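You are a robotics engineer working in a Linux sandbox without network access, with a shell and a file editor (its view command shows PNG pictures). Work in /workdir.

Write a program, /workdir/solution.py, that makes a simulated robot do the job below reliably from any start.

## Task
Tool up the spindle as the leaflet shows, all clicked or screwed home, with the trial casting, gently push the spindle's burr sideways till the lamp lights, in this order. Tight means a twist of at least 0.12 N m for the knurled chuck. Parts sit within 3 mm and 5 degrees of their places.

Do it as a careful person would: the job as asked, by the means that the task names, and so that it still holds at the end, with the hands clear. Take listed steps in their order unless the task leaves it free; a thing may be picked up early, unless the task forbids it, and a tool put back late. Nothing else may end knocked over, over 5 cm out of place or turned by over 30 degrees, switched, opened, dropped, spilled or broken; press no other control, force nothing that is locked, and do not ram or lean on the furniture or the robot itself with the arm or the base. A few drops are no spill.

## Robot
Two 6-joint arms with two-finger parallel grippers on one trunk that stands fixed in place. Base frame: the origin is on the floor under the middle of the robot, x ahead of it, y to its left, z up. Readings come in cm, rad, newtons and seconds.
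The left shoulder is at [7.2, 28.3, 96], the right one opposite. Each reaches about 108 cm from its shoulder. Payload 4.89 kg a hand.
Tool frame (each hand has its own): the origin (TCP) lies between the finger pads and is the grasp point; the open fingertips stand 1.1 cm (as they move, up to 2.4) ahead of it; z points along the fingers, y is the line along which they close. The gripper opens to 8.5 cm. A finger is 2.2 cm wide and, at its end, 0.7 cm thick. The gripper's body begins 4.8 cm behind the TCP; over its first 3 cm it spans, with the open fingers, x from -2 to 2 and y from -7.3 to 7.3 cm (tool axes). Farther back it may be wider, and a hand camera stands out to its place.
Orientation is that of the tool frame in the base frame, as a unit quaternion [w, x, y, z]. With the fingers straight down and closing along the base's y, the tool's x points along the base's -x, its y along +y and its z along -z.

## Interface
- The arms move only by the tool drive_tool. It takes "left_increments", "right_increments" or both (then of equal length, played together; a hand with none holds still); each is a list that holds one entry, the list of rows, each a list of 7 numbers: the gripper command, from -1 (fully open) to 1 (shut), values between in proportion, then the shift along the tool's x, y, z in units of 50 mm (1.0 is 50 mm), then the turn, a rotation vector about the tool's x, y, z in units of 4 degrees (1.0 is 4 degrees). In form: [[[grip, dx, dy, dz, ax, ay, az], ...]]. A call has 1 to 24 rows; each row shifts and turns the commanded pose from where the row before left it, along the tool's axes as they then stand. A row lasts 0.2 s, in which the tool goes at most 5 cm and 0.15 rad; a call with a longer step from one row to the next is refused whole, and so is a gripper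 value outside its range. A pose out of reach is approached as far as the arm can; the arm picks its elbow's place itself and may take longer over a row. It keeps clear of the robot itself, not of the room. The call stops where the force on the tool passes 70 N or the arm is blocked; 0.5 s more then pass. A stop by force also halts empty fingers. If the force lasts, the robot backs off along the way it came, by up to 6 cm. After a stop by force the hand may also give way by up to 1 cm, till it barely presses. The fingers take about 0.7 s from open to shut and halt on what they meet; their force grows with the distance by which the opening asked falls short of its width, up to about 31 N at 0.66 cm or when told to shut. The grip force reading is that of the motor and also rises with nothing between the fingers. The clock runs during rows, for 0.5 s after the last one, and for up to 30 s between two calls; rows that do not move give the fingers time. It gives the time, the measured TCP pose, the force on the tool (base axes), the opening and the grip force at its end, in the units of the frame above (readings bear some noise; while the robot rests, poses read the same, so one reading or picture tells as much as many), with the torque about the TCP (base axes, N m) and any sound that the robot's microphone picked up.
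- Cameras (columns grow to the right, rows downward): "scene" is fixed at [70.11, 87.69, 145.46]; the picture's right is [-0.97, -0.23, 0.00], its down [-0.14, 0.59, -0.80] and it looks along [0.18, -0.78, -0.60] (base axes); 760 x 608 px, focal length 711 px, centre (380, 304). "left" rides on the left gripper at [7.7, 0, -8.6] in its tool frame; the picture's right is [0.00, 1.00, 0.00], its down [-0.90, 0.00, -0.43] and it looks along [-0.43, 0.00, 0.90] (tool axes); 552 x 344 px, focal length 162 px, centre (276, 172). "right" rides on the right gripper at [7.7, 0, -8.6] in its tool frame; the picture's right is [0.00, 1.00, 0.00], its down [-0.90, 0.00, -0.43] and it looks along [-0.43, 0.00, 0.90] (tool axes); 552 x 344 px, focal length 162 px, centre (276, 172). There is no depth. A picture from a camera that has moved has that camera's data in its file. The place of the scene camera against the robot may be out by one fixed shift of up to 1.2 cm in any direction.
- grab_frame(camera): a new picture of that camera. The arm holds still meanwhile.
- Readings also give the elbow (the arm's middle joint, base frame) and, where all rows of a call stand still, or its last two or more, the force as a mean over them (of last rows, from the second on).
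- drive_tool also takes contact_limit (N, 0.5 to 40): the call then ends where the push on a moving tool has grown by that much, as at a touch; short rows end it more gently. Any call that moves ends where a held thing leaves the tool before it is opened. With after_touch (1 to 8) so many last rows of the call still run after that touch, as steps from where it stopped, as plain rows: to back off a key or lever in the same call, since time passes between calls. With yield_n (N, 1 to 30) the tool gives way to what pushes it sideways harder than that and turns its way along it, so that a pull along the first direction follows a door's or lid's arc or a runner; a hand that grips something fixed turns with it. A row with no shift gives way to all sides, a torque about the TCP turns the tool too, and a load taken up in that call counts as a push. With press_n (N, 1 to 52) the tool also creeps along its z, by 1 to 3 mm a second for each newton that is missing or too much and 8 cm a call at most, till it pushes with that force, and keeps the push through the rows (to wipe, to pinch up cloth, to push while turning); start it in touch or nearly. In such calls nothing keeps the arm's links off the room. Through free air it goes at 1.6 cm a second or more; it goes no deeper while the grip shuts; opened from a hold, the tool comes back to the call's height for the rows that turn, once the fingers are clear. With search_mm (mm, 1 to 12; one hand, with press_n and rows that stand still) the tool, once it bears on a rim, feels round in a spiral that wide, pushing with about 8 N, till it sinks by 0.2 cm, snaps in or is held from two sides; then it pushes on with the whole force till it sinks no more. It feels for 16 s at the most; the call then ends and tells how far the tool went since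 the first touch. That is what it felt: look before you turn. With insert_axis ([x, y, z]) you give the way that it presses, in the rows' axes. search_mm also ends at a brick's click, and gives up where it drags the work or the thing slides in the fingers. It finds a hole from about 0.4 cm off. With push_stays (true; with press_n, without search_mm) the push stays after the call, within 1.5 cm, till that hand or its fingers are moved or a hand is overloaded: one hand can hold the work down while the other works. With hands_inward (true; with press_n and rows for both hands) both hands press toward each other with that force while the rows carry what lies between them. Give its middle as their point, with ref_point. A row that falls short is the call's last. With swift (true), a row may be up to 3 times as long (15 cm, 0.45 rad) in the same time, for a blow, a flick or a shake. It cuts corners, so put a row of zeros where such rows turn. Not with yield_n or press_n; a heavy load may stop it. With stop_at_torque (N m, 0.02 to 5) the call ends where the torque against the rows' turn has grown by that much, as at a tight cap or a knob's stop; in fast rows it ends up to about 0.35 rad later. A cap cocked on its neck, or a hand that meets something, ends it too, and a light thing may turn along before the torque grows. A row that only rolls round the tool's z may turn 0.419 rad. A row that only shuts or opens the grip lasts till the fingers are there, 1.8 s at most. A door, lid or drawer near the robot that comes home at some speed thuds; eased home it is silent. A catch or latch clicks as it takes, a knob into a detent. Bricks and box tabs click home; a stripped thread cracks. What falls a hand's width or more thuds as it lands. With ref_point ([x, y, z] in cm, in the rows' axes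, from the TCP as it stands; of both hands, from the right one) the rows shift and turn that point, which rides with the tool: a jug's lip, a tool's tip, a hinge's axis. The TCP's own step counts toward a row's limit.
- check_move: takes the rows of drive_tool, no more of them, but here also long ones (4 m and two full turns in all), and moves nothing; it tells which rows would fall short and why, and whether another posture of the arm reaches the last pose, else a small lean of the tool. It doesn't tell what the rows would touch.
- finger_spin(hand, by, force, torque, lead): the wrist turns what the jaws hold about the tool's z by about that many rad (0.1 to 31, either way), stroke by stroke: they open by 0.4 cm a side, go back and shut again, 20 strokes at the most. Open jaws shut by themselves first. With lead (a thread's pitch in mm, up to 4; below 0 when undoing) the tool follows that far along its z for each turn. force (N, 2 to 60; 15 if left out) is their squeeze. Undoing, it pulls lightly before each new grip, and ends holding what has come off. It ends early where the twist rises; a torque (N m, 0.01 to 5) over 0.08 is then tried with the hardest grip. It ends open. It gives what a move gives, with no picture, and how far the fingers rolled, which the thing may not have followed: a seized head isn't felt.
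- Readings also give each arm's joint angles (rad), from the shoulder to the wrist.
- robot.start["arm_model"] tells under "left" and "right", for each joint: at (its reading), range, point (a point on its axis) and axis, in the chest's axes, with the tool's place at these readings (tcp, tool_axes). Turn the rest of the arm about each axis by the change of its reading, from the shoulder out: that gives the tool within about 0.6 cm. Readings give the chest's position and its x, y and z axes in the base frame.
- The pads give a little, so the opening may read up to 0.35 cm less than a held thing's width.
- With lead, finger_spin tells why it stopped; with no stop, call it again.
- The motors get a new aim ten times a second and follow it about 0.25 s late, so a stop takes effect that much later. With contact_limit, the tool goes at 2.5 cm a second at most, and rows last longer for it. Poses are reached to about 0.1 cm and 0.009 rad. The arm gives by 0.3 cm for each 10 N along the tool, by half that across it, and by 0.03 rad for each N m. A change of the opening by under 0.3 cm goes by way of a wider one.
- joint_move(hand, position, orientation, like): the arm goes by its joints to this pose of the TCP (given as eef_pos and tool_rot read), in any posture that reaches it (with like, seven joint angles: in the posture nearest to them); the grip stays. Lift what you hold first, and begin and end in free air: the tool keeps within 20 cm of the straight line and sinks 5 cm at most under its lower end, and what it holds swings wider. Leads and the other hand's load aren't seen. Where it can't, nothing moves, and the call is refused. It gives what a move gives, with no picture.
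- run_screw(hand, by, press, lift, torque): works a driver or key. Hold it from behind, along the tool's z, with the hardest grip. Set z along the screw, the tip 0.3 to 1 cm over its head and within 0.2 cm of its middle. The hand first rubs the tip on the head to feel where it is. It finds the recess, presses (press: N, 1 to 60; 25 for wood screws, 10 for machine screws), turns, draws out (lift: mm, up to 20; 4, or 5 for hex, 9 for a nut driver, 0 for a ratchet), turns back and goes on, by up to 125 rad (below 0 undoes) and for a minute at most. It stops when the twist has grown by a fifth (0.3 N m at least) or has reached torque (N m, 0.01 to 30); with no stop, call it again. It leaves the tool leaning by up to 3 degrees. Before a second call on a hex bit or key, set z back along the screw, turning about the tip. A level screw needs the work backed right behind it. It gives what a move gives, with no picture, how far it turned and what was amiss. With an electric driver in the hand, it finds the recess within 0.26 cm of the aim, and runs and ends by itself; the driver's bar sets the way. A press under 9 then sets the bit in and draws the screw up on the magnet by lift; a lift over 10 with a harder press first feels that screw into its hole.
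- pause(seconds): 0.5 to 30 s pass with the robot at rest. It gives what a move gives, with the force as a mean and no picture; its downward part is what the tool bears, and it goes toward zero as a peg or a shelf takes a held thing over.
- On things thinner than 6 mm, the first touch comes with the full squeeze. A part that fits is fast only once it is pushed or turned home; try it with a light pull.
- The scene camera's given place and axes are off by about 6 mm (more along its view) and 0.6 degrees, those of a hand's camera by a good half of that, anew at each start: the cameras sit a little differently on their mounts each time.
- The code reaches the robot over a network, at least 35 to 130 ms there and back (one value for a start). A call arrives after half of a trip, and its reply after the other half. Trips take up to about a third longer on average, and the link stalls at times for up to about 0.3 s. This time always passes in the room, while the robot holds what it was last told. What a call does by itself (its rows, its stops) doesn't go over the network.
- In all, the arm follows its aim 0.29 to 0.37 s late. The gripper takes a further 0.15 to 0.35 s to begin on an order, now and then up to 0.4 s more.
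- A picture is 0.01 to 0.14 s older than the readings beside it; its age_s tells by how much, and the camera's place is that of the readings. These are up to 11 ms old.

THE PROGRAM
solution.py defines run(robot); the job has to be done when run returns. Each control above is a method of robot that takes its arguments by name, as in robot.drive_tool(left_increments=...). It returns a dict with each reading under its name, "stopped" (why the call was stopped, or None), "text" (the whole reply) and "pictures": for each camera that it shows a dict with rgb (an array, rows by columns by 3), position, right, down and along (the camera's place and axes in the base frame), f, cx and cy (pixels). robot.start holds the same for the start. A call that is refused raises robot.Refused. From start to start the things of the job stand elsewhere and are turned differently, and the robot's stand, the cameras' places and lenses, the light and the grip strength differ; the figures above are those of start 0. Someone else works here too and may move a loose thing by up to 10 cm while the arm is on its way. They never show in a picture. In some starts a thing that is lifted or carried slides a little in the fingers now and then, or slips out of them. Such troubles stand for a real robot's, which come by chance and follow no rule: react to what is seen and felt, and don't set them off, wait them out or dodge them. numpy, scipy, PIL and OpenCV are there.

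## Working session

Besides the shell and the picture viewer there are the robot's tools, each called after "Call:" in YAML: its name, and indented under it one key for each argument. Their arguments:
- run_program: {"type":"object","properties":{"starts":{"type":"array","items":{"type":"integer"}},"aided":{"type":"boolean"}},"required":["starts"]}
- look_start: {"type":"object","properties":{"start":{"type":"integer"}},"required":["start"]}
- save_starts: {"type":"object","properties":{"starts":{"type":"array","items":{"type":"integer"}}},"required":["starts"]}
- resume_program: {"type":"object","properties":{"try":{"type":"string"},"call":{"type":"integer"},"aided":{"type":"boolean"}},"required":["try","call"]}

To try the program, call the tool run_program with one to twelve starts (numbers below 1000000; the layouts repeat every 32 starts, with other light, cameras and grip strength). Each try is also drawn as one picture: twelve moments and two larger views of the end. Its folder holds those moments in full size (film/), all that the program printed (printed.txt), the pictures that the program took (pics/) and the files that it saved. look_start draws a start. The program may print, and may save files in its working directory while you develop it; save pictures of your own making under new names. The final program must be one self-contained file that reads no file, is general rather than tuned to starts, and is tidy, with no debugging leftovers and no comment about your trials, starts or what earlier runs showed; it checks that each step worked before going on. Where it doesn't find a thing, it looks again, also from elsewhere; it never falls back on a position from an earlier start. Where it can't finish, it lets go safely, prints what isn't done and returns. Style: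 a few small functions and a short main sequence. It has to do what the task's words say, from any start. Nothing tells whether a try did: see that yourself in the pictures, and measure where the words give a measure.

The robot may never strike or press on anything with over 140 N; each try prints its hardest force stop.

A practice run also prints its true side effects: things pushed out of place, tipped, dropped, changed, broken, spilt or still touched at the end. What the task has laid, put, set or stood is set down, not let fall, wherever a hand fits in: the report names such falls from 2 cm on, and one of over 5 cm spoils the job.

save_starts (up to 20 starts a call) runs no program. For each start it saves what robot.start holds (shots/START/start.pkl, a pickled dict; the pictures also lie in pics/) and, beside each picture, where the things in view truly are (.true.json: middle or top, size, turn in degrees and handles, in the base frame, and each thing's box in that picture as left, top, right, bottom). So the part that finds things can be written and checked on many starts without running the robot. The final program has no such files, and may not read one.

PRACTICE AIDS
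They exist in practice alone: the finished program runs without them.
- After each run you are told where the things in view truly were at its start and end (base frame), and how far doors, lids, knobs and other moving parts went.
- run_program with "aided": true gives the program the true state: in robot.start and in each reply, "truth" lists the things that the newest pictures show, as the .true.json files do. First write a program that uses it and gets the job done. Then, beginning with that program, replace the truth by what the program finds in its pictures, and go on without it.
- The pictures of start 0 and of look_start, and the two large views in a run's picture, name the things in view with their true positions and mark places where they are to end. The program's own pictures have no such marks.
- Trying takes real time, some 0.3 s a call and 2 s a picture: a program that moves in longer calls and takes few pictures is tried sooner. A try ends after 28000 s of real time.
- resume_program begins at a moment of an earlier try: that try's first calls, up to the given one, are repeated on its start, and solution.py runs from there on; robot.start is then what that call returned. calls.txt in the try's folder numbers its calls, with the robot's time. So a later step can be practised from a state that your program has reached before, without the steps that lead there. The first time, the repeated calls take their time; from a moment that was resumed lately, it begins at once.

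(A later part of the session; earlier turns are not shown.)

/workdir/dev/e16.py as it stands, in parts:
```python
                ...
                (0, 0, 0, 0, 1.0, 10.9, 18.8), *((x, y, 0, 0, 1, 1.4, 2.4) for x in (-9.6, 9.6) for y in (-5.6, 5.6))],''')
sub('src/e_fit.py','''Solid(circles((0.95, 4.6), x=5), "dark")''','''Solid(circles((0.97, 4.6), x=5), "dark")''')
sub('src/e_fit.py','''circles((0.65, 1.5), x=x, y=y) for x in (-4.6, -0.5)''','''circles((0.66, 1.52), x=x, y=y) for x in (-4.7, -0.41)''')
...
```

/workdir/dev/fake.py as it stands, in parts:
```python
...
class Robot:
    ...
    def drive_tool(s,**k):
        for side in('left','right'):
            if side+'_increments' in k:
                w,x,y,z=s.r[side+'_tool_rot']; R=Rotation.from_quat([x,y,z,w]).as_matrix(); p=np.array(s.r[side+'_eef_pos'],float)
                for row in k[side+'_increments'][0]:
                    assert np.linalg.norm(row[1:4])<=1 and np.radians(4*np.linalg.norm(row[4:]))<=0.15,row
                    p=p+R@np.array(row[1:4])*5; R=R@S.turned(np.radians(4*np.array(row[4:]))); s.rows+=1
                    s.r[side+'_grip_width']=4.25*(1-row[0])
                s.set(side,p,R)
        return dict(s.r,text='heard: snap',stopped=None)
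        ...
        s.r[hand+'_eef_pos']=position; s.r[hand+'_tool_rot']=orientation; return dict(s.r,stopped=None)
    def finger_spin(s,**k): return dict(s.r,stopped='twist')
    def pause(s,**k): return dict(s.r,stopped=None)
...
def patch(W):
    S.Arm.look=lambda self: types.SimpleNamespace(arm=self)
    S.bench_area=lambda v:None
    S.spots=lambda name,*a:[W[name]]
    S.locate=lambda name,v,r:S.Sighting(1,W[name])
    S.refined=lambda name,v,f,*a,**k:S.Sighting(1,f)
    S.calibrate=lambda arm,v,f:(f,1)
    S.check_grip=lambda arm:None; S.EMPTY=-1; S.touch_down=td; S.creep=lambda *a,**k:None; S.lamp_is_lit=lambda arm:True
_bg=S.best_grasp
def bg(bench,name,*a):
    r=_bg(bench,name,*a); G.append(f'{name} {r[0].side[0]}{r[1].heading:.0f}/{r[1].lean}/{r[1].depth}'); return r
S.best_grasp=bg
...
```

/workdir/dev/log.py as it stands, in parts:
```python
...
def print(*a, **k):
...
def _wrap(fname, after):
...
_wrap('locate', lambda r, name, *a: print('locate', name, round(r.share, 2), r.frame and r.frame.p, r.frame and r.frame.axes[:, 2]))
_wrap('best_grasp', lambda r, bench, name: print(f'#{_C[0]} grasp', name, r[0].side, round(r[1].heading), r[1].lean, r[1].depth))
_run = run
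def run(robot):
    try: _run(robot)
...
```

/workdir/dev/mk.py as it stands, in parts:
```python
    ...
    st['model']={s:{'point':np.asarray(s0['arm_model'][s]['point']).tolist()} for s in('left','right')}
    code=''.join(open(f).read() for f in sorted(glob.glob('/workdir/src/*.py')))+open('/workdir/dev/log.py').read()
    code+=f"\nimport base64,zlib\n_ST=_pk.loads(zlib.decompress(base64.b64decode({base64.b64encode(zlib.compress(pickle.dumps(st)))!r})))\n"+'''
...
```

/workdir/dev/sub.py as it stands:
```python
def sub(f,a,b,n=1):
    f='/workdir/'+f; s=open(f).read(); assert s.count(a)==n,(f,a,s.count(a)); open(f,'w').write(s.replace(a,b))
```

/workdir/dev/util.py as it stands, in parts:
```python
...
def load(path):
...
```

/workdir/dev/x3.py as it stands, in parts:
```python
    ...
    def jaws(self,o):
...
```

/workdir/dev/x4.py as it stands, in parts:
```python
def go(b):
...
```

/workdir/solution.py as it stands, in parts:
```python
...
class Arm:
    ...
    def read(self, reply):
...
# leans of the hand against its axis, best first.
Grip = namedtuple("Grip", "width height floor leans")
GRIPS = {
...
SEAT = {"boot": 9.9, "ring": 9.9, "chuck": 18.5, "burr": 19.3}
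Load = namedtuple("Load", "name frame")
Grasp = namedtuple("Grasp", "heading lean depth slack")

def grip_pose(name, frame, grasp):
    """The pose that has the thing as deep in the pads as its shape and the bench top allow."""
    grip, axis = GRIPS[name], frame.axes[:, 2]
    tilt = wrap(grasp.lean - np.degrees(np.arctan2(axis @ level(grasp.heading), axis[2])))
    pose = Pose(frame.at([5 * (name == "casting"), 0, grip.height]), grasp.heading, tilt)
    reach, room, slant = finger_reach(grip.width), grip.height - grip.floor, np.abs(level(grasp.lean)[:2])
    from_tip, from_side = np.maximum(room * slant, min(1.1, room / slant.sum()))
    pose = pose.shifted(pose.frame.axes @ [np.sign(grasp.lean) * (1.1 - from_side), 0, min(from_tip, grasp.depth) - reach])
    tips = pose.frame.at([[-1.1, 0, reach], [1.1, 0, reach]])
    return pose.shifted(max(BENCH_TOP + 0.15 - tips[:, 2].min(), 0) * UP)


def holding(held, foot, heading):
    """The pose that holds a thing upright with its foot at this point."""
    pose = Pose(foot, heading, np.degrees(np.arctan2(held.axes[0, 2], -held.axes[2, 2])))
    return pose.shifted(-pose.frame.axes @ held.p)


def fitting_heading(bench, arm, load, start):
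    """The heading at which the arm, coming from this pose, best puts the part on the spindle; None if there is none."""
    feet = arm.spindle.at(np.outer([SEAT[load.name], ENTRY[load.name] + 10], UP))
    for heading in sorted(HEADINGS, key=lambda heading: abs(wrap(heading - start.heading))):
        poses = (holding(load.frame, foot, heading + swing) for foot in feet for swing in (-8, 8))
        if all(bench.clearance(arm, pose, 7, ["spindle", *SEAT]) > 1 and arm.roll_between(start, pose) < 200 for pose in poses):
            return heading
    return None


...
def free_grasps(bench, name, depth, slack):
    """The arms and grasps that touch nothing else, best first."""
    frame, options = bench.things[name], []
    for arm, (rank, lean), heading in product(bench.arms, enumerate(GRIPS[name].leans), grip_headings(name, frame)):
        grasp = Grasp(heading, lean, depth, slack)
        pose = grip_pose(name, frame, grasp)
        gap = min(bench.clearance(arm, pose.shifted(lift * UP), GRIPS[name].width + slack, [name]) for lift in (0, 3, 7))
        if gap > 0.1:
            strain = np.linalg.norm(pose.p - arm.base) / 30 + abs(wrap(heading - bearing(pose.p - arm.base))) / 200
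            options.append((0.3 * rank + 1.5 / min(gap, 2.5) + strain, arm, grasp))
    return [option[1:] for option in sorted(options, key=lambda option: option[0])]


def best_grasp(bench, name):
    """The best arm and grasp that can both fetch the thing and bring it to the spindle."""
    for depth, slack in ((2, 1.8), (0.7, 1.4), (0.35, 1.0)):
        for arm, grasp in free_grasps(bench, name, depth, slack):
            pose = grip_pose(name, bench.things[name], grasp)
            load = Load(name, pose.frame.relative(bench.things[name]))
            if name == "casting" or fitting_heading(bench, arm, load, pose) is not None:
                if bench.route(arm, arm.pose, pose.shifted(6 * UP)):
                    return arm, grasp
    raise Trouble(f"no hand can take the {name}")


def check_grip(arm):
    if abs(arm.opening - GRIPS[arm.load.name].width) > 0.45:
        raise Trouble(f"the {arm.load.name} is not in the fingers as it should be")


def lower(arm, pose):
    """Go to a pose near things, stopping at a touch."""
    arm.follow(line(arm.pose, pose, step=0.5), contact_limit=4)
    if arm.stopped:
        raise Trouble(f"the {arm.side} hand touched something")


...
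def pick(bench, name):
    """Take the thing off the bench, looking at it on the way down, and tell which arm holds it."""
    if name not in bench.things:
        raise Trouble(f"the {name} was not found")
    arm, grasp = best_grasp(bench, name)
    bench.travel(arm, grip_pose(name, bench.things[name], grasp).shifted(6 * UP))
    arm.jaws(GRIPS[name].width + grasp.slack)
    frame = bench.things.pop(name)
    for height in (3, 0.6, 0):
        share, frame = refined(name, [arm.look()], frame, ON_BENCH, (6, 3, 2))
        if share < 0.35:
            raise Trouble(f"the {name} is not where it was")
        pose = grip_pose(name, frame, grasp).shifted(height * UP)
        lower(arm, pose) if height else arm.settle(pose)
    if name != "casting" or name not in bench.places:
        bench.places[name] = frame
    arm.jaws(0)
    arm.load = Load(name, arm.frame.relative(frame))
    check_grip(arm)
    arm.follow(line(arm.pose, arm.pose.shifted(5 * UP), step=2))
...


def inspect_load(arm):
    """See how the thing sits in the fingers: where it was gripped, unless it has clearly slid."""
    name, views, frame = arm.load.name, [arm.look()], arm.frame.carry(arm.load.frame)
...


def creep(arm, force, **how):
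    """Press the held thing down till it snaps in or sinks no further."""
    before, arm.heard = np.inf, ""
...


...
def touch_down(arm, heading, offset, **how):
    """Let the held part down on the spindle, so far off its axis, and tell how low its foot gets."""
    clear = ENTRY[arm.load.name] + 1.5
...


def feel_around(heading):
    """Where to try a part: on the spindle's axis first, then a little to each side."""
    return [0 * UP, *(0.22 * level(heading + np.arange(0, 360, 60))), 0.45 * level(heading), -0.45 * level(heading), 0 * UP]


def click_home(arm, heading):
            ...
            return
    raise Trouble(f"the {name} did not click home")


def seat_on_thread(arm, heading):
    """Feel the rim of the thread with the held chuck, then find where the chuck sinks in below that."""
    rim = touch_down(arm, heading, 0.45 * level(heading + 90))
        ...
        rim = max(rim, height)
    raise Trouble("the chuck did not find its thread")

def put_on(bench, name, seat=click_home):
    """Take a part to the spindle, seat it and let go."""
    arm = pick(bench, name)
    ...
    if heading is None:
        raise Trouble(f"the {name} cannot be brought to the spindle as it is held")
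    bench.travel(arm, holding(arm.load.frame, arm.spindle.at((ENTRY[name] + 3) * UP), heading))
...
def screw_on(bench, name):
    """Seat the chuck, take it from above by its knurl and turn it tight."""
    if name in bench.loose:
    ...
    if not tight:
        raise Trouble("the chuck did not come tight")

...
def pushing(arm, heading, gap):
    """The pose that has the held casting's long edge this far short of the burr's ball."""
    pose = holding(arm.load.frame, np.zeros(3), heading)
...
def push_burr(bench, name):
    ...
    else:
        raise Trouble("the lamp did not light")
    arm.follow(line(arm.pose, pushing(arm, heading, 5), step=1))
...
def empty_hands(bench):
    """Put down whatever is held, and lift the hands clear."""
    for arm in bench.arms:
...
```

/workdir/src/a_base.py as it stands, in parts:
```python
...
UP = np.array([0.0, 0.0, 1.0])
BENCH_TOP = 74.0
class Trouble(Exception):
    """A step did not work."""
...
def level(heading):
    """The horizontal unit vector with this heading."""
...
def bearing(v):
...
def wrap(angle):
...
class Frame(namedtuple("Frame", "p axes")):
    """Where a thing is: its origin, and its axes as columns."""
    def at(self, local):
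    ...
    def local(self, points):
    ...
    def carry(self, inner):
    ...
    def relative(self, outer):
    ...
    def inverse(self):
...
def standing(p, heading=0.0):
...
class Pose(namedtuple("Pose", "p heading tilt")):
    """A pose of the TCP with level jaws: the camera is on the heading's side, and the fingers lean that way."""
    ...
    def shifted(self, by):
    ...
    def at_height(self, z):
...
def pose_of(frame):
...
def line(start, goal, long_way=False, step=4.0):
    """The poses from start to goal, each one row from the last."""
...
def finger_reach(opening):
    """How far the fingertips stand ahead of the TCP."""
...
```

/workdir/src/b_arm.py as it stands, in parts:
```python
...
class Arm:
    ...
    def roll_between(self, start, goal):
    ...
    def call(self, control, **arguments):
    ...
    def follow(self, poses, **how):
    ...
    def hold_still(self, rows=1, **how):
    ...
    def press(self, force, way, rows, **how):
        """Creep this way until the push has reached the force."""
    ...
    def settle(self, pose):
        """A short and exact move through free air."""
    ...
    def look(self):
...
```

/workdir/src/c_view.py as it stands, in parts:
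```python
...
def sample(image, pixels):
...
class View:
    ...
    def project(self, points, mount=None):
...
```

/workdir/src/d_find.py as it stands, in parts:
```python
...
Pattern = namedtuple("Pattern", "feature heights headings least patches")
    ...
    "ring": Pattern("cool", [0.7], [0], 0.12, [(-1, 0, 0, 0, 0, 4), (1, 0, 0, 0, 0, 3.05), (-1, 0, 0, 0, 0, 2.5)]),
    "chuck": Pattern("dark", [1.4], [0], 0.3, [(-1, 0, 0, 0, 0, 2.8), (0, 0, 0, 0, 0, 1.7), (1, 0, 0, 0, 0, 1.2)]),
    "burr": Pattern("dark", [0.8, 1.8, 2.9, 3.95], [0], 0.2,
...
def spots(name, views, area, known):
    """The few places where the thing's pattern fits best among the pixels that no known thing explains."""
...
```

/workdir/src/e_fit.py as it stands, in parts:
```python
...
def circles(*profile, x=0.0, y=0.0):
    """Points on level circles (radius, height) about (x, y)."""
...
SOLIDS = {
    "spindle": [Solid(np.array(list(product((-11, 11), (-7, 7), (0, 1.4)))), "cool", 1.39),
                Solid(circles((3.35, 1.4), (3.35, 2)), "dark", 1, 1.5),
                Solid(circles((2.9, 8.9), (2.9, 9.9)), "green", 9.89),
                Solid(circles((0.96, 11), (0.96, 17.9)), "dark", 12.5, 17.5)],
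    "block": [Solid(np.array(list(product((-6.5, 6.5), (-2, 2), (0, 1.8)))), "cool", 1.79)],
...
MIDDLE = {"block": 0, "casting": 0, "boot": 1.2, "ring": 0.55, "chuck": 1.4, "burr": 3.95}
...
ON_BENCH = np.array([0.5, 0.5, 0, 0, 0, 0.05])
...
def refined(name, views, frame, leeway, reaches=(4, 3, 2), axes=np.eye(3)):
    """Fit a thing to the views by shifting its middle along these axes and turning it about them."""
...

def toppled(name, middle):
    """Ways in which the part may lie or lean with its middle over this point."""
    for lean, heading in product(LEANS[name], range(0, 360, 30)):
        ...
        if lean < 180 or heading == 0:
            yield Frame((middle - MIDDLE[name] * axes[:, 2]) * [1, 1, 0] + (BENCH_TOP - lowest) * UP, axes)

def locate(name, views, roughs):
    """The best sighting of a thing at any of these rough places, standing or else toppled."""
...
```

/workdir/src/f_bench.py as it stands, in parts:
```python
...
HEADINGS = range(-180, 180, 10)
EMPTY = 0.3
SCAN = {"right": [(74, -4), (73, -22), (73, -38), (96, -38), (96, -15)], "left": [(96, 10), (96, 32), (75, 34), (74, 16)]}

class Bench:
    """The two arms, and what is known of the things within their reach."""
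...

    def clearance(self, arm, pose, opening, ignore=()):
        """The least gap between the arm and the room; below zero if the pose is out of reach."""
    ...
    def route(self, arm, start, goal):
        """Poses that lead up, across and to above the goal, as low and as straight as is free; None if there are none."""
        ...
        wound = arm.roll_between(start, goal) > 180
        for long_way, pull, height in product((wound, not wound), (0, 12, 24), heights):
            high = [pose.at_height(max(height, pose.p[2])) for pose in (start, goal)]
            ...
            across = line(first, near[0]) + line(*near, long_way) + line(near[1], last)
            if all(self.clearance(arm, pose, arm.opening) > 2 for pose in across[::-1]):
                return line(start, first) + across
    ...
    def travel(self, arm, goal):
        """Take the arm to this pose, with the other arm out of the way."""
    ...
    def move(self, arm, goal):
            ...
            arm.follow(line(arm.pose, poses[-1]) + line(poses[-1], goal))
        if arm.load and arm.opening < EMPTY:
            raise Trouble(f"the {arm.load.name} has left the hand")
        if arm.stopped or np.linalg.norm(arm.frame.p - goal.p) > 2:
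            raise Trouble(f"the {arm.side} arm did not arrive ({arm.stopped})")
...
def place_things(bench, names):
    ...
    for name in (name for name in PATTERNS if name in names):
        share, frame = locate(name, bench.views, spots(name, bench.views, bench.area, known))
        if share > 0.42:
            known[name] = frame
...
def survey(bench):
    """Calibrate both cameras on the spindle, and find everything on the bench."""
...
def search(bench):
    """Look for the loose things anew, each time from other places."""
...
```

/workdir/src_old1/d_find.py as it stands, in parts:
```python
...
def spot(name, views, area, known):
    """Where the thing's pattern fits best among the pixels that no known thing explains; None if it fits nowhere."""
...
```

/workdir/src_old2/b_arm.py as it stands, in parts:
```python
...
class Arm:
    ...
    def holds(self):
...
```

```bash
cd /workdir && cat > dev/e17.py <<'E'
from sub import sub
# parts on the plate
sub('src/d_find.py','''Pattern("dark", [1.4], [0], 0.3,''','''Pattern("dark", [1.3, 2.6], [0], 0.3,''')
sub('src/e_fit.py','''def toppled(name, middle):
    """Ways in which the part may lie or lean with its middle over this point."""''','''def toppled(name, point):
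    """Ways in which the part may lie or lean on a level face, with its middle over this point of it."""''')
sub('src/e_fit.py','''Frame((middle - MIDDLE[name] * axes[:, 2]) * [1, 1, 0] + (BENCH_TOP - lowest) * UP, axes)''','''Frame(point - MIDDLE[name] * axes[:, 2] * [1, 1, 0] - lowest * UP, axes)''')
sub('src/f_bench.py','''        share, frame = locate(name, bench.views, spots(name, bench.views, bench.area, known))
''','''        roughs = [spot._replace(p=bench.under(spot.p)) for spot in spots(name, bench.views, bench.area, known)]
        share, frame = locate(name, bench.views, roughs)
''')
sub('src/f_bench.py','''    def clearance(self''','''    def under(self, point):
        """The point of the bench top or of the spindle's plate that lies under this one."""
        on_plate = (np.abs(self.things["spindle"].local(point)[:2]) < [11, 7]).all()
        return np.r_[point[:2], BENCH_TOP + 1.4 * on_plate]

    def clearance(self''')
sub('src/f_bench.py','''for long_way, pull, height in product((wound, not wound), (0, 12, 24), heights):''','''for margin, long_way, pull, height in product((2, 0.8), (wound, not wound), (0, 12, 24), heights):''')
sub('src/f_bench.py','''arm.opening) > 2 for pose''','''arm.opening) > margin for pose''')
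E
cd dev && python e17.py && cat > ../src/g_job.py <<'E'


# ---------------------------------------------------------------- picking things up

# How a thing is held: its width there, the heights over its foot of the grip and of the pads' lowest corner, and the
# leans of the hand against its axis, best first.
Grip = namedtuple("Grip", "width height floor leans")
GRIPS = {
    "boot": Grip(5.15, 0.7, 0.17, (45, 37, -45, -65, -75)),
    "ring": Grip(5.8, 0.62, 0.17, (45, 37, -45)),
    "chuck": Grip(1.86, 2.3, 1.5, (45, 35, 25, 55, 65, 75, -45, -60, -75, -90)),
    "burr": Grip(1.62, 3.95, 2.35, (10, 0, 20, 45, 60, 75, -20, -45, -60, -75, -90)),
    "casting": Grip(4.1, 2.9, 1.8, (0, 10, 20, -10, -20, 30)),
}
# Heights on the spindle: where a part's foot first meets it, and where the foot is put.
ENTRY = {"boot": 18.9, "ring": 18.9, "chuck": 18.9, "burr": 21.1}
SEAT = {"boot": 9.9, "ring": 9.9, "chuck": 18.5, "burr": 19.3}
Load = namedtuple("Load", "name frame")
Grasp = namedtuple("Grasp", "heading lean depth slack")


def off_floor(bench, pose, opening):
    """The pose, raised as far as keeps the fingertips off what lies under them."""
    tips = pose.frame.at([[x, 0, finger_reach(opening)] for x in (-1.1, 1.1)])
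    return pose.shifted(max(0, *(bench.under(tip)[2] + 0.15 - tip[2] for tip in tips)) * UP)


def grip_pose(bench, name, frame, grasp):
    """The pose that has the thing as deep in the pads as its shape and the bench top allow."""
    grip, axis = GRIPS[name], frame.axes[:, 2]
    tilt = wrap(grasp.lean - np.degrees(np.arctan2(axis @ level(grasp.heading), axis[2])))
    pose = Pose(frame.at([5 * (name == "casting"), 0, grip.height]), grasp.heading, tilt)
    room, slant = grip.height - grip.floor, np.abs(level(grasp.lean)[:2])
    from_tip, from_side = np.maximum(room * slant, min(1.1, room / slant.sum()))
    inward = [np.sign(grasp.lean) * (1.1 - from_side), 0, min(from_tip, grasp.depth) - finger_reach(grip.width)]
    return off_floor(bench, pose.shifted(pose.frame.axes @ inward), grip.width)


def holding(held, foot, heading):
    """The pose that holds a thing upright with its foot at this point."""
    pose = Pose(foot, heading, np.degrees(np.arctan2(held.axes[0, 2], -held.axes[2, 2])))
    return pose.shifted(-pose.frame.axes @ held.p)


def fitting_heading(bench, arm, load, start):
    """The heading at which the arm, coming from this pose, best puts the part on the spindle; None if there is none."""
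    feet = arm.spindle.at(np.outer([SEAT[load.name], ENTRY[load.name] + 10], UP))
    for heading in sorted(HEADINGS, key=lambda heading: abs(wrap(heading - start.heading))):
        poses = (holding(load.frame, foot, heading + swing) for foot in feet for swing in (-8, 8))
        if all(bench.clearance(arm, pose, 7, ["spindle", *SEAT]) > 1 and arm.roll_between(start, pose) < 200 for pose in poses):
            return heading
    return None


def grip_headings(name, frame):
    if name == "casting":
        return [bearing(frame.axes[:, 0]) + side for side in (-90, 90)]
    if abs(frame.axes[2, 2]) < 0.97:
        return [bearing(frame.axes[:, 2]) + side for side in (0, 180)]
    return HEADINGS


def room_above(bench, arm, pose, opening, name):
    """The hand's least gap to other things as it comes down on this one."""
    return min(bench.clearance(arm, pose.shifted(lift * UP), opening, [name]) for lift in (0, 3, 6.5))


def free_grasps(bench, name, frame, depth, slack):
    """The arms and grasps that touch nothing else, best first."""
    options = []
    for arm, (rank, lean), heading in product(bench.arms, enumerate(GRIPS[name].leans), grip_headings(name, frame)):
        grasp = Grasp(heading, lean, depth, slack)
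        pose = grip_pose(bench, name, frame, grasp)
        gap = room_above(bench, arm, pose, GRIPS[name].width + slack, name)
        if gap > 0.05:
            strain = np.linalg.norm(pose.p - arm.base) / 30 + abs(wrap(heading - bearing(pose.p - arm.base))) / 200
            options.append((0.3 * rank + 1.5 / min(gap, 2.5) + strain, arm, grasp))
    return [option[1:] for option in sorted(options, key=lambda option: option[0])]


def best_grasp(bench, name, frame):
    """The best arm and grasp that can both fetch the thing and bring it to the spindle; None if there is none."""
    for depth, slack in ((2, 1.8), (0.7, 1.4), (0.35, 1.0)):
        for arm, grasp in free_grasps(bench, name, frame, depth, slack):
            pose = grip_pose(bench, name, frame, grasp)
            if name == "casting" or fitting_heading(bench, arm, Load(name, pose.frame.relative(frame)), pose) is not None:
                if bench.route(arm, arm.pose, pose.shifted(6 * UP)):
                    return arm, grasp
    return None


def check_grip(arm):
    if abs(arm.opening - GRIPS[arm.load.name].width) > 0.45:
        raise Trouble(f"the {arm.load.name} is not in the fingers as it should be")


def lower(arm, pose):
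    """Go to a pose near things, stopping at a touch."""
    arm.follow(line(arm.pose, pose, step=0.5), contact_limit=4)
    if arm.stopped:
        raise Trouble(f"the {arm.side} hand touched something")


def rise(arm, height):
    arm.follow(line(arm.pose, arm.pose.at_height(max(BENCH_TOP + height, arm.frame.p[2])), step=2))


def pick(bench, name):
    """Take the thing off the bench, looking at it on the way down, and tell which arm holds it."""
    if name not in bench.things:
        raise Trouble(f"the {name} was not found")
    choice = best_grasp(bench, name, bench.things[name]) or lay_handier(bench, name)
    arm, grasp = choice
    bench.travel(arm, grip_pose(bench, name, bench.things[name], grasp).shifted(6 * UP))
    arm.jaws(GRIPS[name].width + grasp.slack)
    frame = bench.things.pop(name)
    for height in (3, 0.6, 0):
        share, frame = refined(name, [arm.look()], frame, ON_BENCH, (6, 3, 2))
        if share < 0.35:
            raise Trouble(f"the {name} is not where it was")
        pose = grip_pose(bench, name, frame, grasp).shifted(height * UP)
        lower(arm, pose) if height else arm.settle(pose)
    if name != "casting" or name not in bench.places:
        bench.places[name] = frame
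    arm.jaws(0)
    arm.load = Load(name, arm.frame.relative(frame))
    check_grip(arm)
    arm.follow(line(arm.pose, arm.pose.shifted(5 * UP), step=2))
    check_grip(arm)
    inspect_load(arm)
    return arm


def inspect_load(arm):
    """See how the thing sits in the fingers: where it was gripped, unless it has clearly slid."""
    name, views, frame = arm.load.name, [arm.look()], arm.frame.carry(arm.load.frame)
    axes = standing(frame.p, arm.pose.heading).axes
    kept = refined(name, views, frame, np.array([0.1, 0.1, 0, 0.03 * (name == "burr"), 0, 0]), (4, 2, 2), axes)
    slid = refined(name, views, frame, np.array([0.4, 0.1, 0.4, 0.05, 0.15, 0.02]), (10, 6, 3, 2), axes)
    arm.load = Load(name, arm.frame.relative((slid if slid.share > kept.share + 0.25 else kept).frame))


def creep(arm, force, **how):
    """Press the held thing down till it snaps in or sinks no further."""
    before, arm.heard = np.inf, ""
    while "snap" not in arm.heard and arm.frame.p[2] < before - 0.1 and not arm.stopped:
        before = arm.frame.p[2]
        arm.press(force, -UP, 10, **how)


def let_go(arm):
    arm.load = None
    arm.jaws(arm.opening + 1.8)


def set_down(bench, arm):
    """Put the held thing on its place, and let go once the bench bears it."""
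    def over_place(height):
        return pose_of(bench.places[name].carry(arm.load.frame.inverse())).shifted(height * UP)

    name = arm.load.name
    if np.linalg.norm(arm.frame.p - over_place(0).p) > 1:
        bench.travel(arm, over_place(6))
        inspect_load(arm)
        arm.follow(line(arm.pose, over_place(1.5), step=0.5), contact_limit=3)
        arm.hold_still()
        for force in (3, 14) if name == "casting" else (2,):
            creep(arm, force)
    bench.things[name] = bench.places[name]
    let_go(arm)
    rise(arm, 14)


def rough_grips(bench, name):
    """Arms, poses and openings that take a fallen part by its middle, across or end to end, touching nothing else."""
    frame, shape = bench.things[name], np.vstack([solid.points for solid in SOLIDS[name]])
    for turn, tilt, arm in product((0, 180, 90, 270), (45, 20, 0, -20, -45, 60), bench.arms):
        pose = Pose(frame.at(MIDDLE[name] * UP), bearing(frame.axes[:, 2]) + turn, tilt)
        width = 2 * np.abs(pose.frame.local(frame.at(shape))[:, 1]).max()
        pose = off_floor(bench, pose.shifted(pose.frame.axes @ [0, 0, 0.7 - finger_reach(min(width, 7))]), min(width, 7))
        if width < 7.2 and room_above(bench, arm, pose, width + 1.2, name) > 0.05 and bench.route(arm, arm.pose, pose.shifted(6 * UP)):
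            yield arm, pose, width + 1.2


def handy_places(bench, arm, name, grip):
    """Free places on the bench where the hand, holding the part by this grip, can lay it."""
    held, shape = grip.frame.relative(bench.things[name]), np.vstack([solid.points for solid in SOLIDS[name]])
    tilts = [grip.tilt - np.copysign(90, grip.tilt) * (bench.things[name].axes[2, 2] < -0.9)]
    for tilt, ahead, aside, heading in product(tilts, (2, -5, 9), (18, 26, 34), range(-180, 180, 30)):
        pose = Pose(arm.spindle.p + [ahead, -arm.inward * aside, 0], heading, tilt)
        pose = pose.shifted((BENCH_TOP - pose.frame.carry(held).at(shape)[:, 2].min()) * UP)
        if room_above(bench, arm, pose, 8, name) > 1.5:
            yield pose.frame.carry(held)


def lay_handier(bench, name):
    """Move a part that no hand can bring to the spindle as it lies, and tell the arm and grasp that then can."""
    for arm, grip, opening in rough_grips(bench, name) if name != "casting" else ():
        for place in handy_places(bench, arm, name, grip):
            if choice := best_grasp(bench, name, place):
                bench.travel(arm, grip.shifted(6 * UP))
                arm.jaws(opening)
                lower(arm, grip.shifted(0.6 * UP))
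                arm.settle(grip)
                arm.jaws(0)
                arm.load, bench.places[name] = Load(name, arm.frame.relative(bench.things.pop(name))), place
                set_down(bench, arm)
                return choice
    raise Trouble(f"no hand can take the {name}")


# ---------------------------------------------------------------- the steps of the job

def foot_height(arm):
    return arm.frame.carry(arm.load.frame).p[2] - BENCH_TOP


def touch_down(arm, heading, offset, **how):
    """Let the held part down on the spindle, so far off its axis, and tell how low its foot gets."""
    clear = ENTRY[arm.load.name] + 1.5
    for _ in range(20):
        if foot_height(arm) < clear:
            arm.press(4, UP, 6)
    for height in (clear + 0.4, clear):
        arm.settle(holding(arm.load.frame, arm.spindle.at(height * UP) + offset, heading))
    check_grip(arm)
    creep(arm, 4, **how)
    check_grip(arm)
    return foot_height(arm)


def feel_around(heading):
    """Where to try a part: on the spindle's axis first, then a little to each side."""
    return [0 * UP, *(0.22 * level(heading + np.arange(0, 360, 60))), 0.45 * level(heading), -0.45 * level(heading), 0 * UP]


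def click_home(arm, heading):
    name = arm.load.name
    how, offsets = ({}, feel_around(heading)) if name == "burr" else ({"yield_n": 1.5}, feel_around(heading)[:3])
    for offset in offsets:
        if touch_down(arm, heading, offset, **how) < ENTRY[name] - 0.5:
            for force in (7, 10):
                if "snap" not in arm.heard:
                    creep(arm, force, **how)
        if "snap" in arm.heard:
            return
    raise Trouble(f"the {name} did not click home")


def seat_on_thread(arm, heading):
    """Feel the rim of the thread with the held chuck, then find where the chuck sinks in below that."""
    rim = touch_down(arm, heading, 0.45 * level(heading + 90))
    for offset in feel_around(heading):
        height = touch_down(arm, heading, offset)
        if height < rim - 0.25:
            return
        rim = max(rim, height)
    raise Trouble("the chuck did not find its thread")


def put_on(bench, name):
    """Take a part to the spindle, seat it and let go."""
    arm = pick(bench, name)
    heading = fitting_heading(bench, arm, arm.load, arm.pose)
    if heading is None:
        raise Trouble(f"the {name} cannot be brought to the spindle as it is held")
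    bench.travel(arm, holding(arm.load.frame, arm.spindle.at((ENTRY[name] + 3) * UP), heading))
    (seat_on_thread if name == "chuck" else click_home)(arm, heading)
    let_go(arm)
    rise(arm, 29)
    bench.loose.remove(name)
    bench.things[name] = standing(arm.spindle.at(SEAT[name] * UP))


def screw_on(bench, name):
    """Seat the chuck, take it from above by its knurl and turn it tight."""
    if name in bench.loose:
        put_on(bench, name)
    options = [(arm, Pose(arm.spindle.at(20.6 * UP), heading, 0)) for arm in bench.arms for heading in HEADINGS]
    options = [(arm, pose) for arm, pose in options if bench.clearance(arm, pose.shifted(6 * UP), 4.5) > 1]
    arm, pose = min(options, key=lambda o: np.linalg.norm(o[1].p - o[0].base) + abs(wrap(o[1].heading - 180)) / 20)
    bench.travel(arm, pose.shifted(6 * UP))
    arm.jaws(4.2)
    arm.settle(pose.shifted(3 * UP))
    arm.settle(pose)
    arm.jaws(0)
    if arm.opening < 2.15:
        arm.jaws(4.2)
        bench.loose.append(name)
        del bench.things[name]
        raise Trouble("the chuck is not on its thread")
    for _ in range(4):
        arm.call("finger_spin", hand=arm.side, by=20, force=15, torque=0.18, lead=1.25)
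        if arm.stopped:
            break
    tight = "twist" in str(arm.stopped)
    arm.jaws(4.2)
    rise(arm, 29)
    if not tight:
        raise Trouble("the chuck did not come tight")


def lamp_is_lit(arm):
    """Whether the lamp is both bright and green."""
    view = arm.look()
    pixels = view.project(arm.spindle.at([7.4, -0.8, 3.6] + circles(*((r / 10, 0) for r in range(1, 10)))))
    return np.percentile(sample(view.green, pixels) * (sample(view.dark, pixels) < 0.2), 97) > 0.06


def pushing(arm, heading, gap):
    """The pose that has the held casting's long edge this far short of the burr's ball."""
    pose = holding(arm.load.frame, np.zeros(3), heading)
    boss = pose.frame.carry(arm.load.frame).at([5, 0, 0.6])
    return pose.shifted(arm.spindle.at(23.3 * UP) - (5.8 + gap) * level(heading) - boss)


def push_burr(bench, name):
    """Push the burr sideways with the casting's edge, towards the lamp, until that lights."""
    arm = pick(bench, name)
    to_lamp = bearing(arm.spindle.axes[:, 0])
    for heading in sorted(HEADINGS, key=lambda heading: abs(wrap(heading - to_lamp))):
        if bench.clearance(arm, pushing(arm, heading, 5), 4) > 2.2 and bench.route(arm, arm.pose, pushing(arm, heading, 5)):
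            break
    bench.travel(arm, pushing(arm, heading, 5))
    inspect_load(arm)
    lower(arm, pushing(arm, heading, 0.8))
    for force in (4, 4, 5, 7):
        arm.press(force, level(heading), 12)
        if (lit := lamp_is_lit(arm)) or arm.opening < EMPTY:
            break
    arm.follow(line(arm.pose, pushing(arm, heading, 5), step=1))
    if not lit:
        raise Trouble("the lamp did not light")


def put_back(bench, name):
    """See that the casting lies where it was taken from."""
    for arm in bench.arms:
        if arm.load:
            return set_down(bench, arm)
    if name in bench.things:
        shift, turn = bench.places[name].relative(bench.things[name])
        if np.linalg.norm(shift) < 2.5 and turn[0, 0] > 0.96 and turn[2, 2] > 0.96:
            return None
    return set_down(bench, pick(bench, name))


def empty_hands(bench):
    """Put down whatever is held, and lift the hands clear."""
    for arm in bench.arms:
        arm.hold_still()
        if arm.load and arm.opening > EMPTY:
            set_down(bench, arm)
        arm.load = None
        rise(arm, 14)


def insist(bench, step, name):
    """Do a step; after any trouble empty the hands, look around and begin it anew. Tells whether it got done."""
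    for attempt in range(7):
        try:
            if attempt:
                empty_hands(bench)
                search(bench)
            step(bench, name)
            return True
        except Trouble as trouble:
            print("TROUBLE", trouble)
    return False


def withdraw(bench, _):
    empty_hands(bench)
    for arm in bench.arms:
        bench.move(arm, arm.rest)


def run(robot):
    bench = Bench(robot)
    survey(bench)
    steps = [(put_on, "boot"), (put_on, "ring"), (screw_on, "chuck"), (put_on, "burr"), (push_burr, "casting"), (put_back, "casting")]
    while steps and insist(bench, *steps[0]):
        del steps[0]
    insist(bench, withdraw, None)
    print("Not done:" if steps else "Done", *(f"{step.__name__} {name};" for step, name in steps))
E
grep -n "jaws(0)\|grip =" ../src/*.py | head -20
```

```text
../src/b_arm.py:78:        self.grip = float(np.clip(1 - opening / 4.25, -1, 1))
../src/g_job.py:125:    arm.jaws(0)
../src/g_job.py:205:                arm.jaws(0)
../src/g_job.py:286:    arm.jaws(0)
```

```bash
cd /workdir && cat > dev/e18.py <<'E'
from sub import sub
g='src/g_job.py'
sub('src/f_bench.py','''        if arm.load and arm.opening < EMPTY:
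            raise Trouble(f"the {arm.load.name} has left the hand")
''','')
sub('src/f_bench.py','EMPTY = 0.3\n','')
sub(g,'''def check_grip(arm):''','''def holds(arm):
    """Whether the load is still in the fingers; where the boot or the ring was, they may have shut on the spindle."""
    return arm.load is not None and arm.opening > (2.3 if arm.load.name in ("boot", "ring") else 0.3)


def check_grip(arm):''')
sub(g,'''            creep(arm, force)
    bench.things[name]''','''            creep(arm, force)
    if not holds(arm):
        raise Trouble(f"the {name} has left the hand")
    bench.things[name]''')
sub(g,'''        bench.travel(arm, over_place(6))
        inspect_load(arm)
''','''        bench.travel(arm, over_place(6))
    if np.linalg.norm(arm.frame.p - over_place(0).p) > 1 and holds(arm):
        inspect_load(arm)
''')
sub(g,'''    (seat_on_thread if''','''    check_grip(arm)
    (seat_on_thread if''')
sub(g,'''    bench.travel(arm, pushing(arm, heading, 5))
''','''    bench.travel(arm, pushing(arm, heading, 5))
    check_grip(arm)
''')
sub(g,'or arm.opening < EMPTY:','or not holds(arm):')
sub(g,'''        if arm.load and arm.opening > EMPTY:
            set_down(bench, arm)
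        arm.load = None
        rise(arm, 14)
''','''        if holds(arm):
            set_down(bench, arm)
        let_go(arm)
        rise(arm, 29 if np.linalg.norm((arm.frame.p - arm.spindle.p)[:2]) < 8 else 14)
        arm.jaws(0)
''')
sub(g,'''        arm.jaws(4.2)
        bench.loose.append''','''        bench.loose.append''')
sub('dev/log.py','''_wrap('best_grasp', lambda r, bench, name: print(''','''_wrap('best_grasp', lambda r, bench, name, f: r and print(''')
sub('dev/log.py','''_run = run
''','''_wrap('rise', lambda r, arm, h: h == 29 and arm.look())
_wrap('check_grip', lambda r, arm: _tb.extract_stack()[-3].name == 'put_on' and arm.look())
_run = run
''')
sub('dev/fake.py',"G.append(f'{name}","r and G.append(f'{name}")
sub('dev/fake.py',"S.EMPTY=-1;","S.holds=lambda arm:arm.load is not None;")
sub('dev/fake.py',"s.r[side+'_grip_width']=4.25*(1-row[0])","s.r[side+'_grip_width']=max(4.25*(1-row[0]),2.3*(abs(p[2]-94.6)<0.01))")
E
cd dev && python e18.py && (python fake.py $(seq 0 15) > f0.txt & python fake.py $(seq 16 31) > f1.txt; wait); cat f0.txt f1.txt | grep -v "^Done" | cut -c1-200; nproc
```

```text
0 845 12.4 ['boot r20/45/2', 'ring r30/45/2', 'chuck l-30/45/2', 'burr l10/10/2', 'casting l263/0/2'] ok
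1 915 14.0 ['boot r30/45/2', 'ring r-20/45/2', 'chuck r20/45/2', 'burr r20/10/2', 'casting l269/0/2'] ok
2 932 9.1 ['boot r-10/45/2', 'ring r10/45/2', 'chuck r-10/35/2', 'burr r76/60/0.35', 'casting l-86/0/2'] ok
3 811 8.9 ['boot r10/45/2', 'ring r10/45/2', 'chuck r20/45/2', 'burr r90/10/2', 'casting l-64/0/2'] ok
4 811 13.4 ['boot r20/45/2', 'ring r50/45/2', 'chuck r10/45/2', 'burr r-60/10/2', 'casting l-26/0/2'] ok
5 977 14.3 ['boot r30/45/2', 'ring r-10/45/2', 'chuck r40/45/2', 'burr l-40/10/2', 'casting l40/0/2'] ok
6 837 9.8 ['boot r10/45/2', 'ring r40/45/2', 'chuck r30/35/2', 'burr r40/10/2', 'casting l-63/0/2'] ok
7 818 14.1 ['boot r20/45/2', 'ring r40/45/2', 'chuck r30/45/2', 'burr l-40/10/2', 'casting l-178/0/2'] ok
8 969 15.0 ['boot r10/45/2', 'ring r-10/45/2', 'chuck r30/45/2', 'burr r30/10/2', 'casting l77/0/2'] ok
9 863 15.7 ['boot l-110/45/2', 'ring r30/45/2', 'chuck r40/45/2', 'burr r20/20/2', 'casting l-71/0/2'] ok
10 923 15.0 ['boot l-20/45/2', 'ring l-60/45/2', 'chuck r20/45/2', 'burr l-50/10/2', 'casting l77/0/2'] ok
11 934 14.5 ['boot r20/45/2', 'ring l-80/45/2', 'chuck r10/45/2', 'burr r30/10/2', 'casting l27/0/2'] ok
12 860 12.1 ['boot r40/45/2', 'ring r20/45/2', 'chuck r10/45/2', 'burr r30/10/2', 'casting l-36/0/2'] ok
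13 932 17.4 ['boot r10/45/2', 'ring l-30/45/2', 'chuck r30/45/2', 'burr r30/10/2', 'casting l55/0/2'] ok
14 942 11.4 ['boot r0/37/2', 'ring r10/45/2', 'chuck r20/45/2', 'burr r30/10/2', 'casting l76/0/2'] ok
15 839 7.6 ['boot r20/45/2', 'ring r10/45/2', 'chuck r60/45/2', 'burr r30/45/2', 'casting l74/0/2'] ok
16 819 10.5 ['boot r20/45/2', 'ring r30/45/2', 'chuck r10/45/2', 'burr l-30/10/2', 'casting l182/0/2'] ok
17 858 12.1 ['boot r20/45/2', 'ring r30/45/2', 'chuck r20/35/2', 'burr r10/10/2', 'casting l-28/0/2'] ok
18 848 11.2 ['boot r60/45/2', 'ring r20/45/2', 'chuck r10/45/2', 'burr r30/10/2', 'casting l184/0/2'] ok
19 930 12.3 ['boot r-10/45/2', 'ring r0/45/2', 'chuck r30/45/2', 'burr r20/20/2', 'casting l64/0/2'] ok
20 868 13.7 ['boot r-20/45/2', 'ring r20/45/2', 'chuck r10/45/2', 'burr l-50/10/2', 'casting l-23/0/2'] ok
21 950 14.9 ['boot r30/45/2', 'ring l-100/45/2', 'chuck r40/45/2', 'burr l-130/10/2', 'casting l27/0/2'] ok
22 888 11.1 ['boot l-40/37/2', 'ring r30/45/2', 'chuck r30/45/2', 'burr r20/10/2', 'casting l38/0/2'] ok
23 781 12.2 ['boot r70/45/2', 'ring r40/45/2', 'chuck r50/35/2', 'burr l-50/10/2', 'casting l-39/0/2'] ok
24 867 13.6 ['boot r50/45/2', 'ring r30/45/2', 'chuck r50/45/2', 'burr r20/10/2', 'casting l-44/20/2'] ok
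25 818 14.9 ['boot r30/45/2', 'ring r20/45/2', 'chuck r30/45/2', 'burr r20/10/2', 'casting l-27/0/2'] ok
26 883 13.9 ['boot r30/45/2', 'ring r30/37/2', 'chuck r20/45/2', 'burr l-70/45/2', 'casting l64/0/2'] ok
27 898 13.7 ['boot r40/45/2', 'ring r40/45/2', 'chuck r20/45/2', 'burr r30/45/2', 'casting l53/0/2'] ok
28 874 14.0 ['boot r40/45/2', 'ring l-100/45/2', 'chuck r30/45/2', 'burr l-20/10/2', 'casting l-23/0/2'] ok
29 928 12.7 ['boot r50/45/2', 'ring r-10/37/2', 'chuck l-60/45/2', 'burr r30/10/2', 'casting l63/0/2'] ok
30 858 10.1 ['boot r20/45/2', 'ring r30/45/2', 'chuck r70/45/2', 'burr r20/10/2', 'casting l31/0/2'] ok
31 949 9.8 ['boot r20/45/2', 'ring l-50/45/2', 'chuck r-20/35/2', 'burr r30/10/2', 'casting l72/0/2'] ok
2
```

```bash
cd /workdir && cat src/*.py dev/log.py > solution.py && python -c "import ast;ast.parse(open('solution.py').read())" && grep -n "def holds" -A4 src/g_job.py && wc -l solution.py
```

```text
92:def holds(arm):
93-    """Whether the load is still in the fingers; where the boot or the ring was, they may have shut on the spindle."""
94-    return arm.load is not None and arm.opening > (2.3 if arm.load.name in ("boot", "ring") else 0.3)
95-
96-
1103 solution.py
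```

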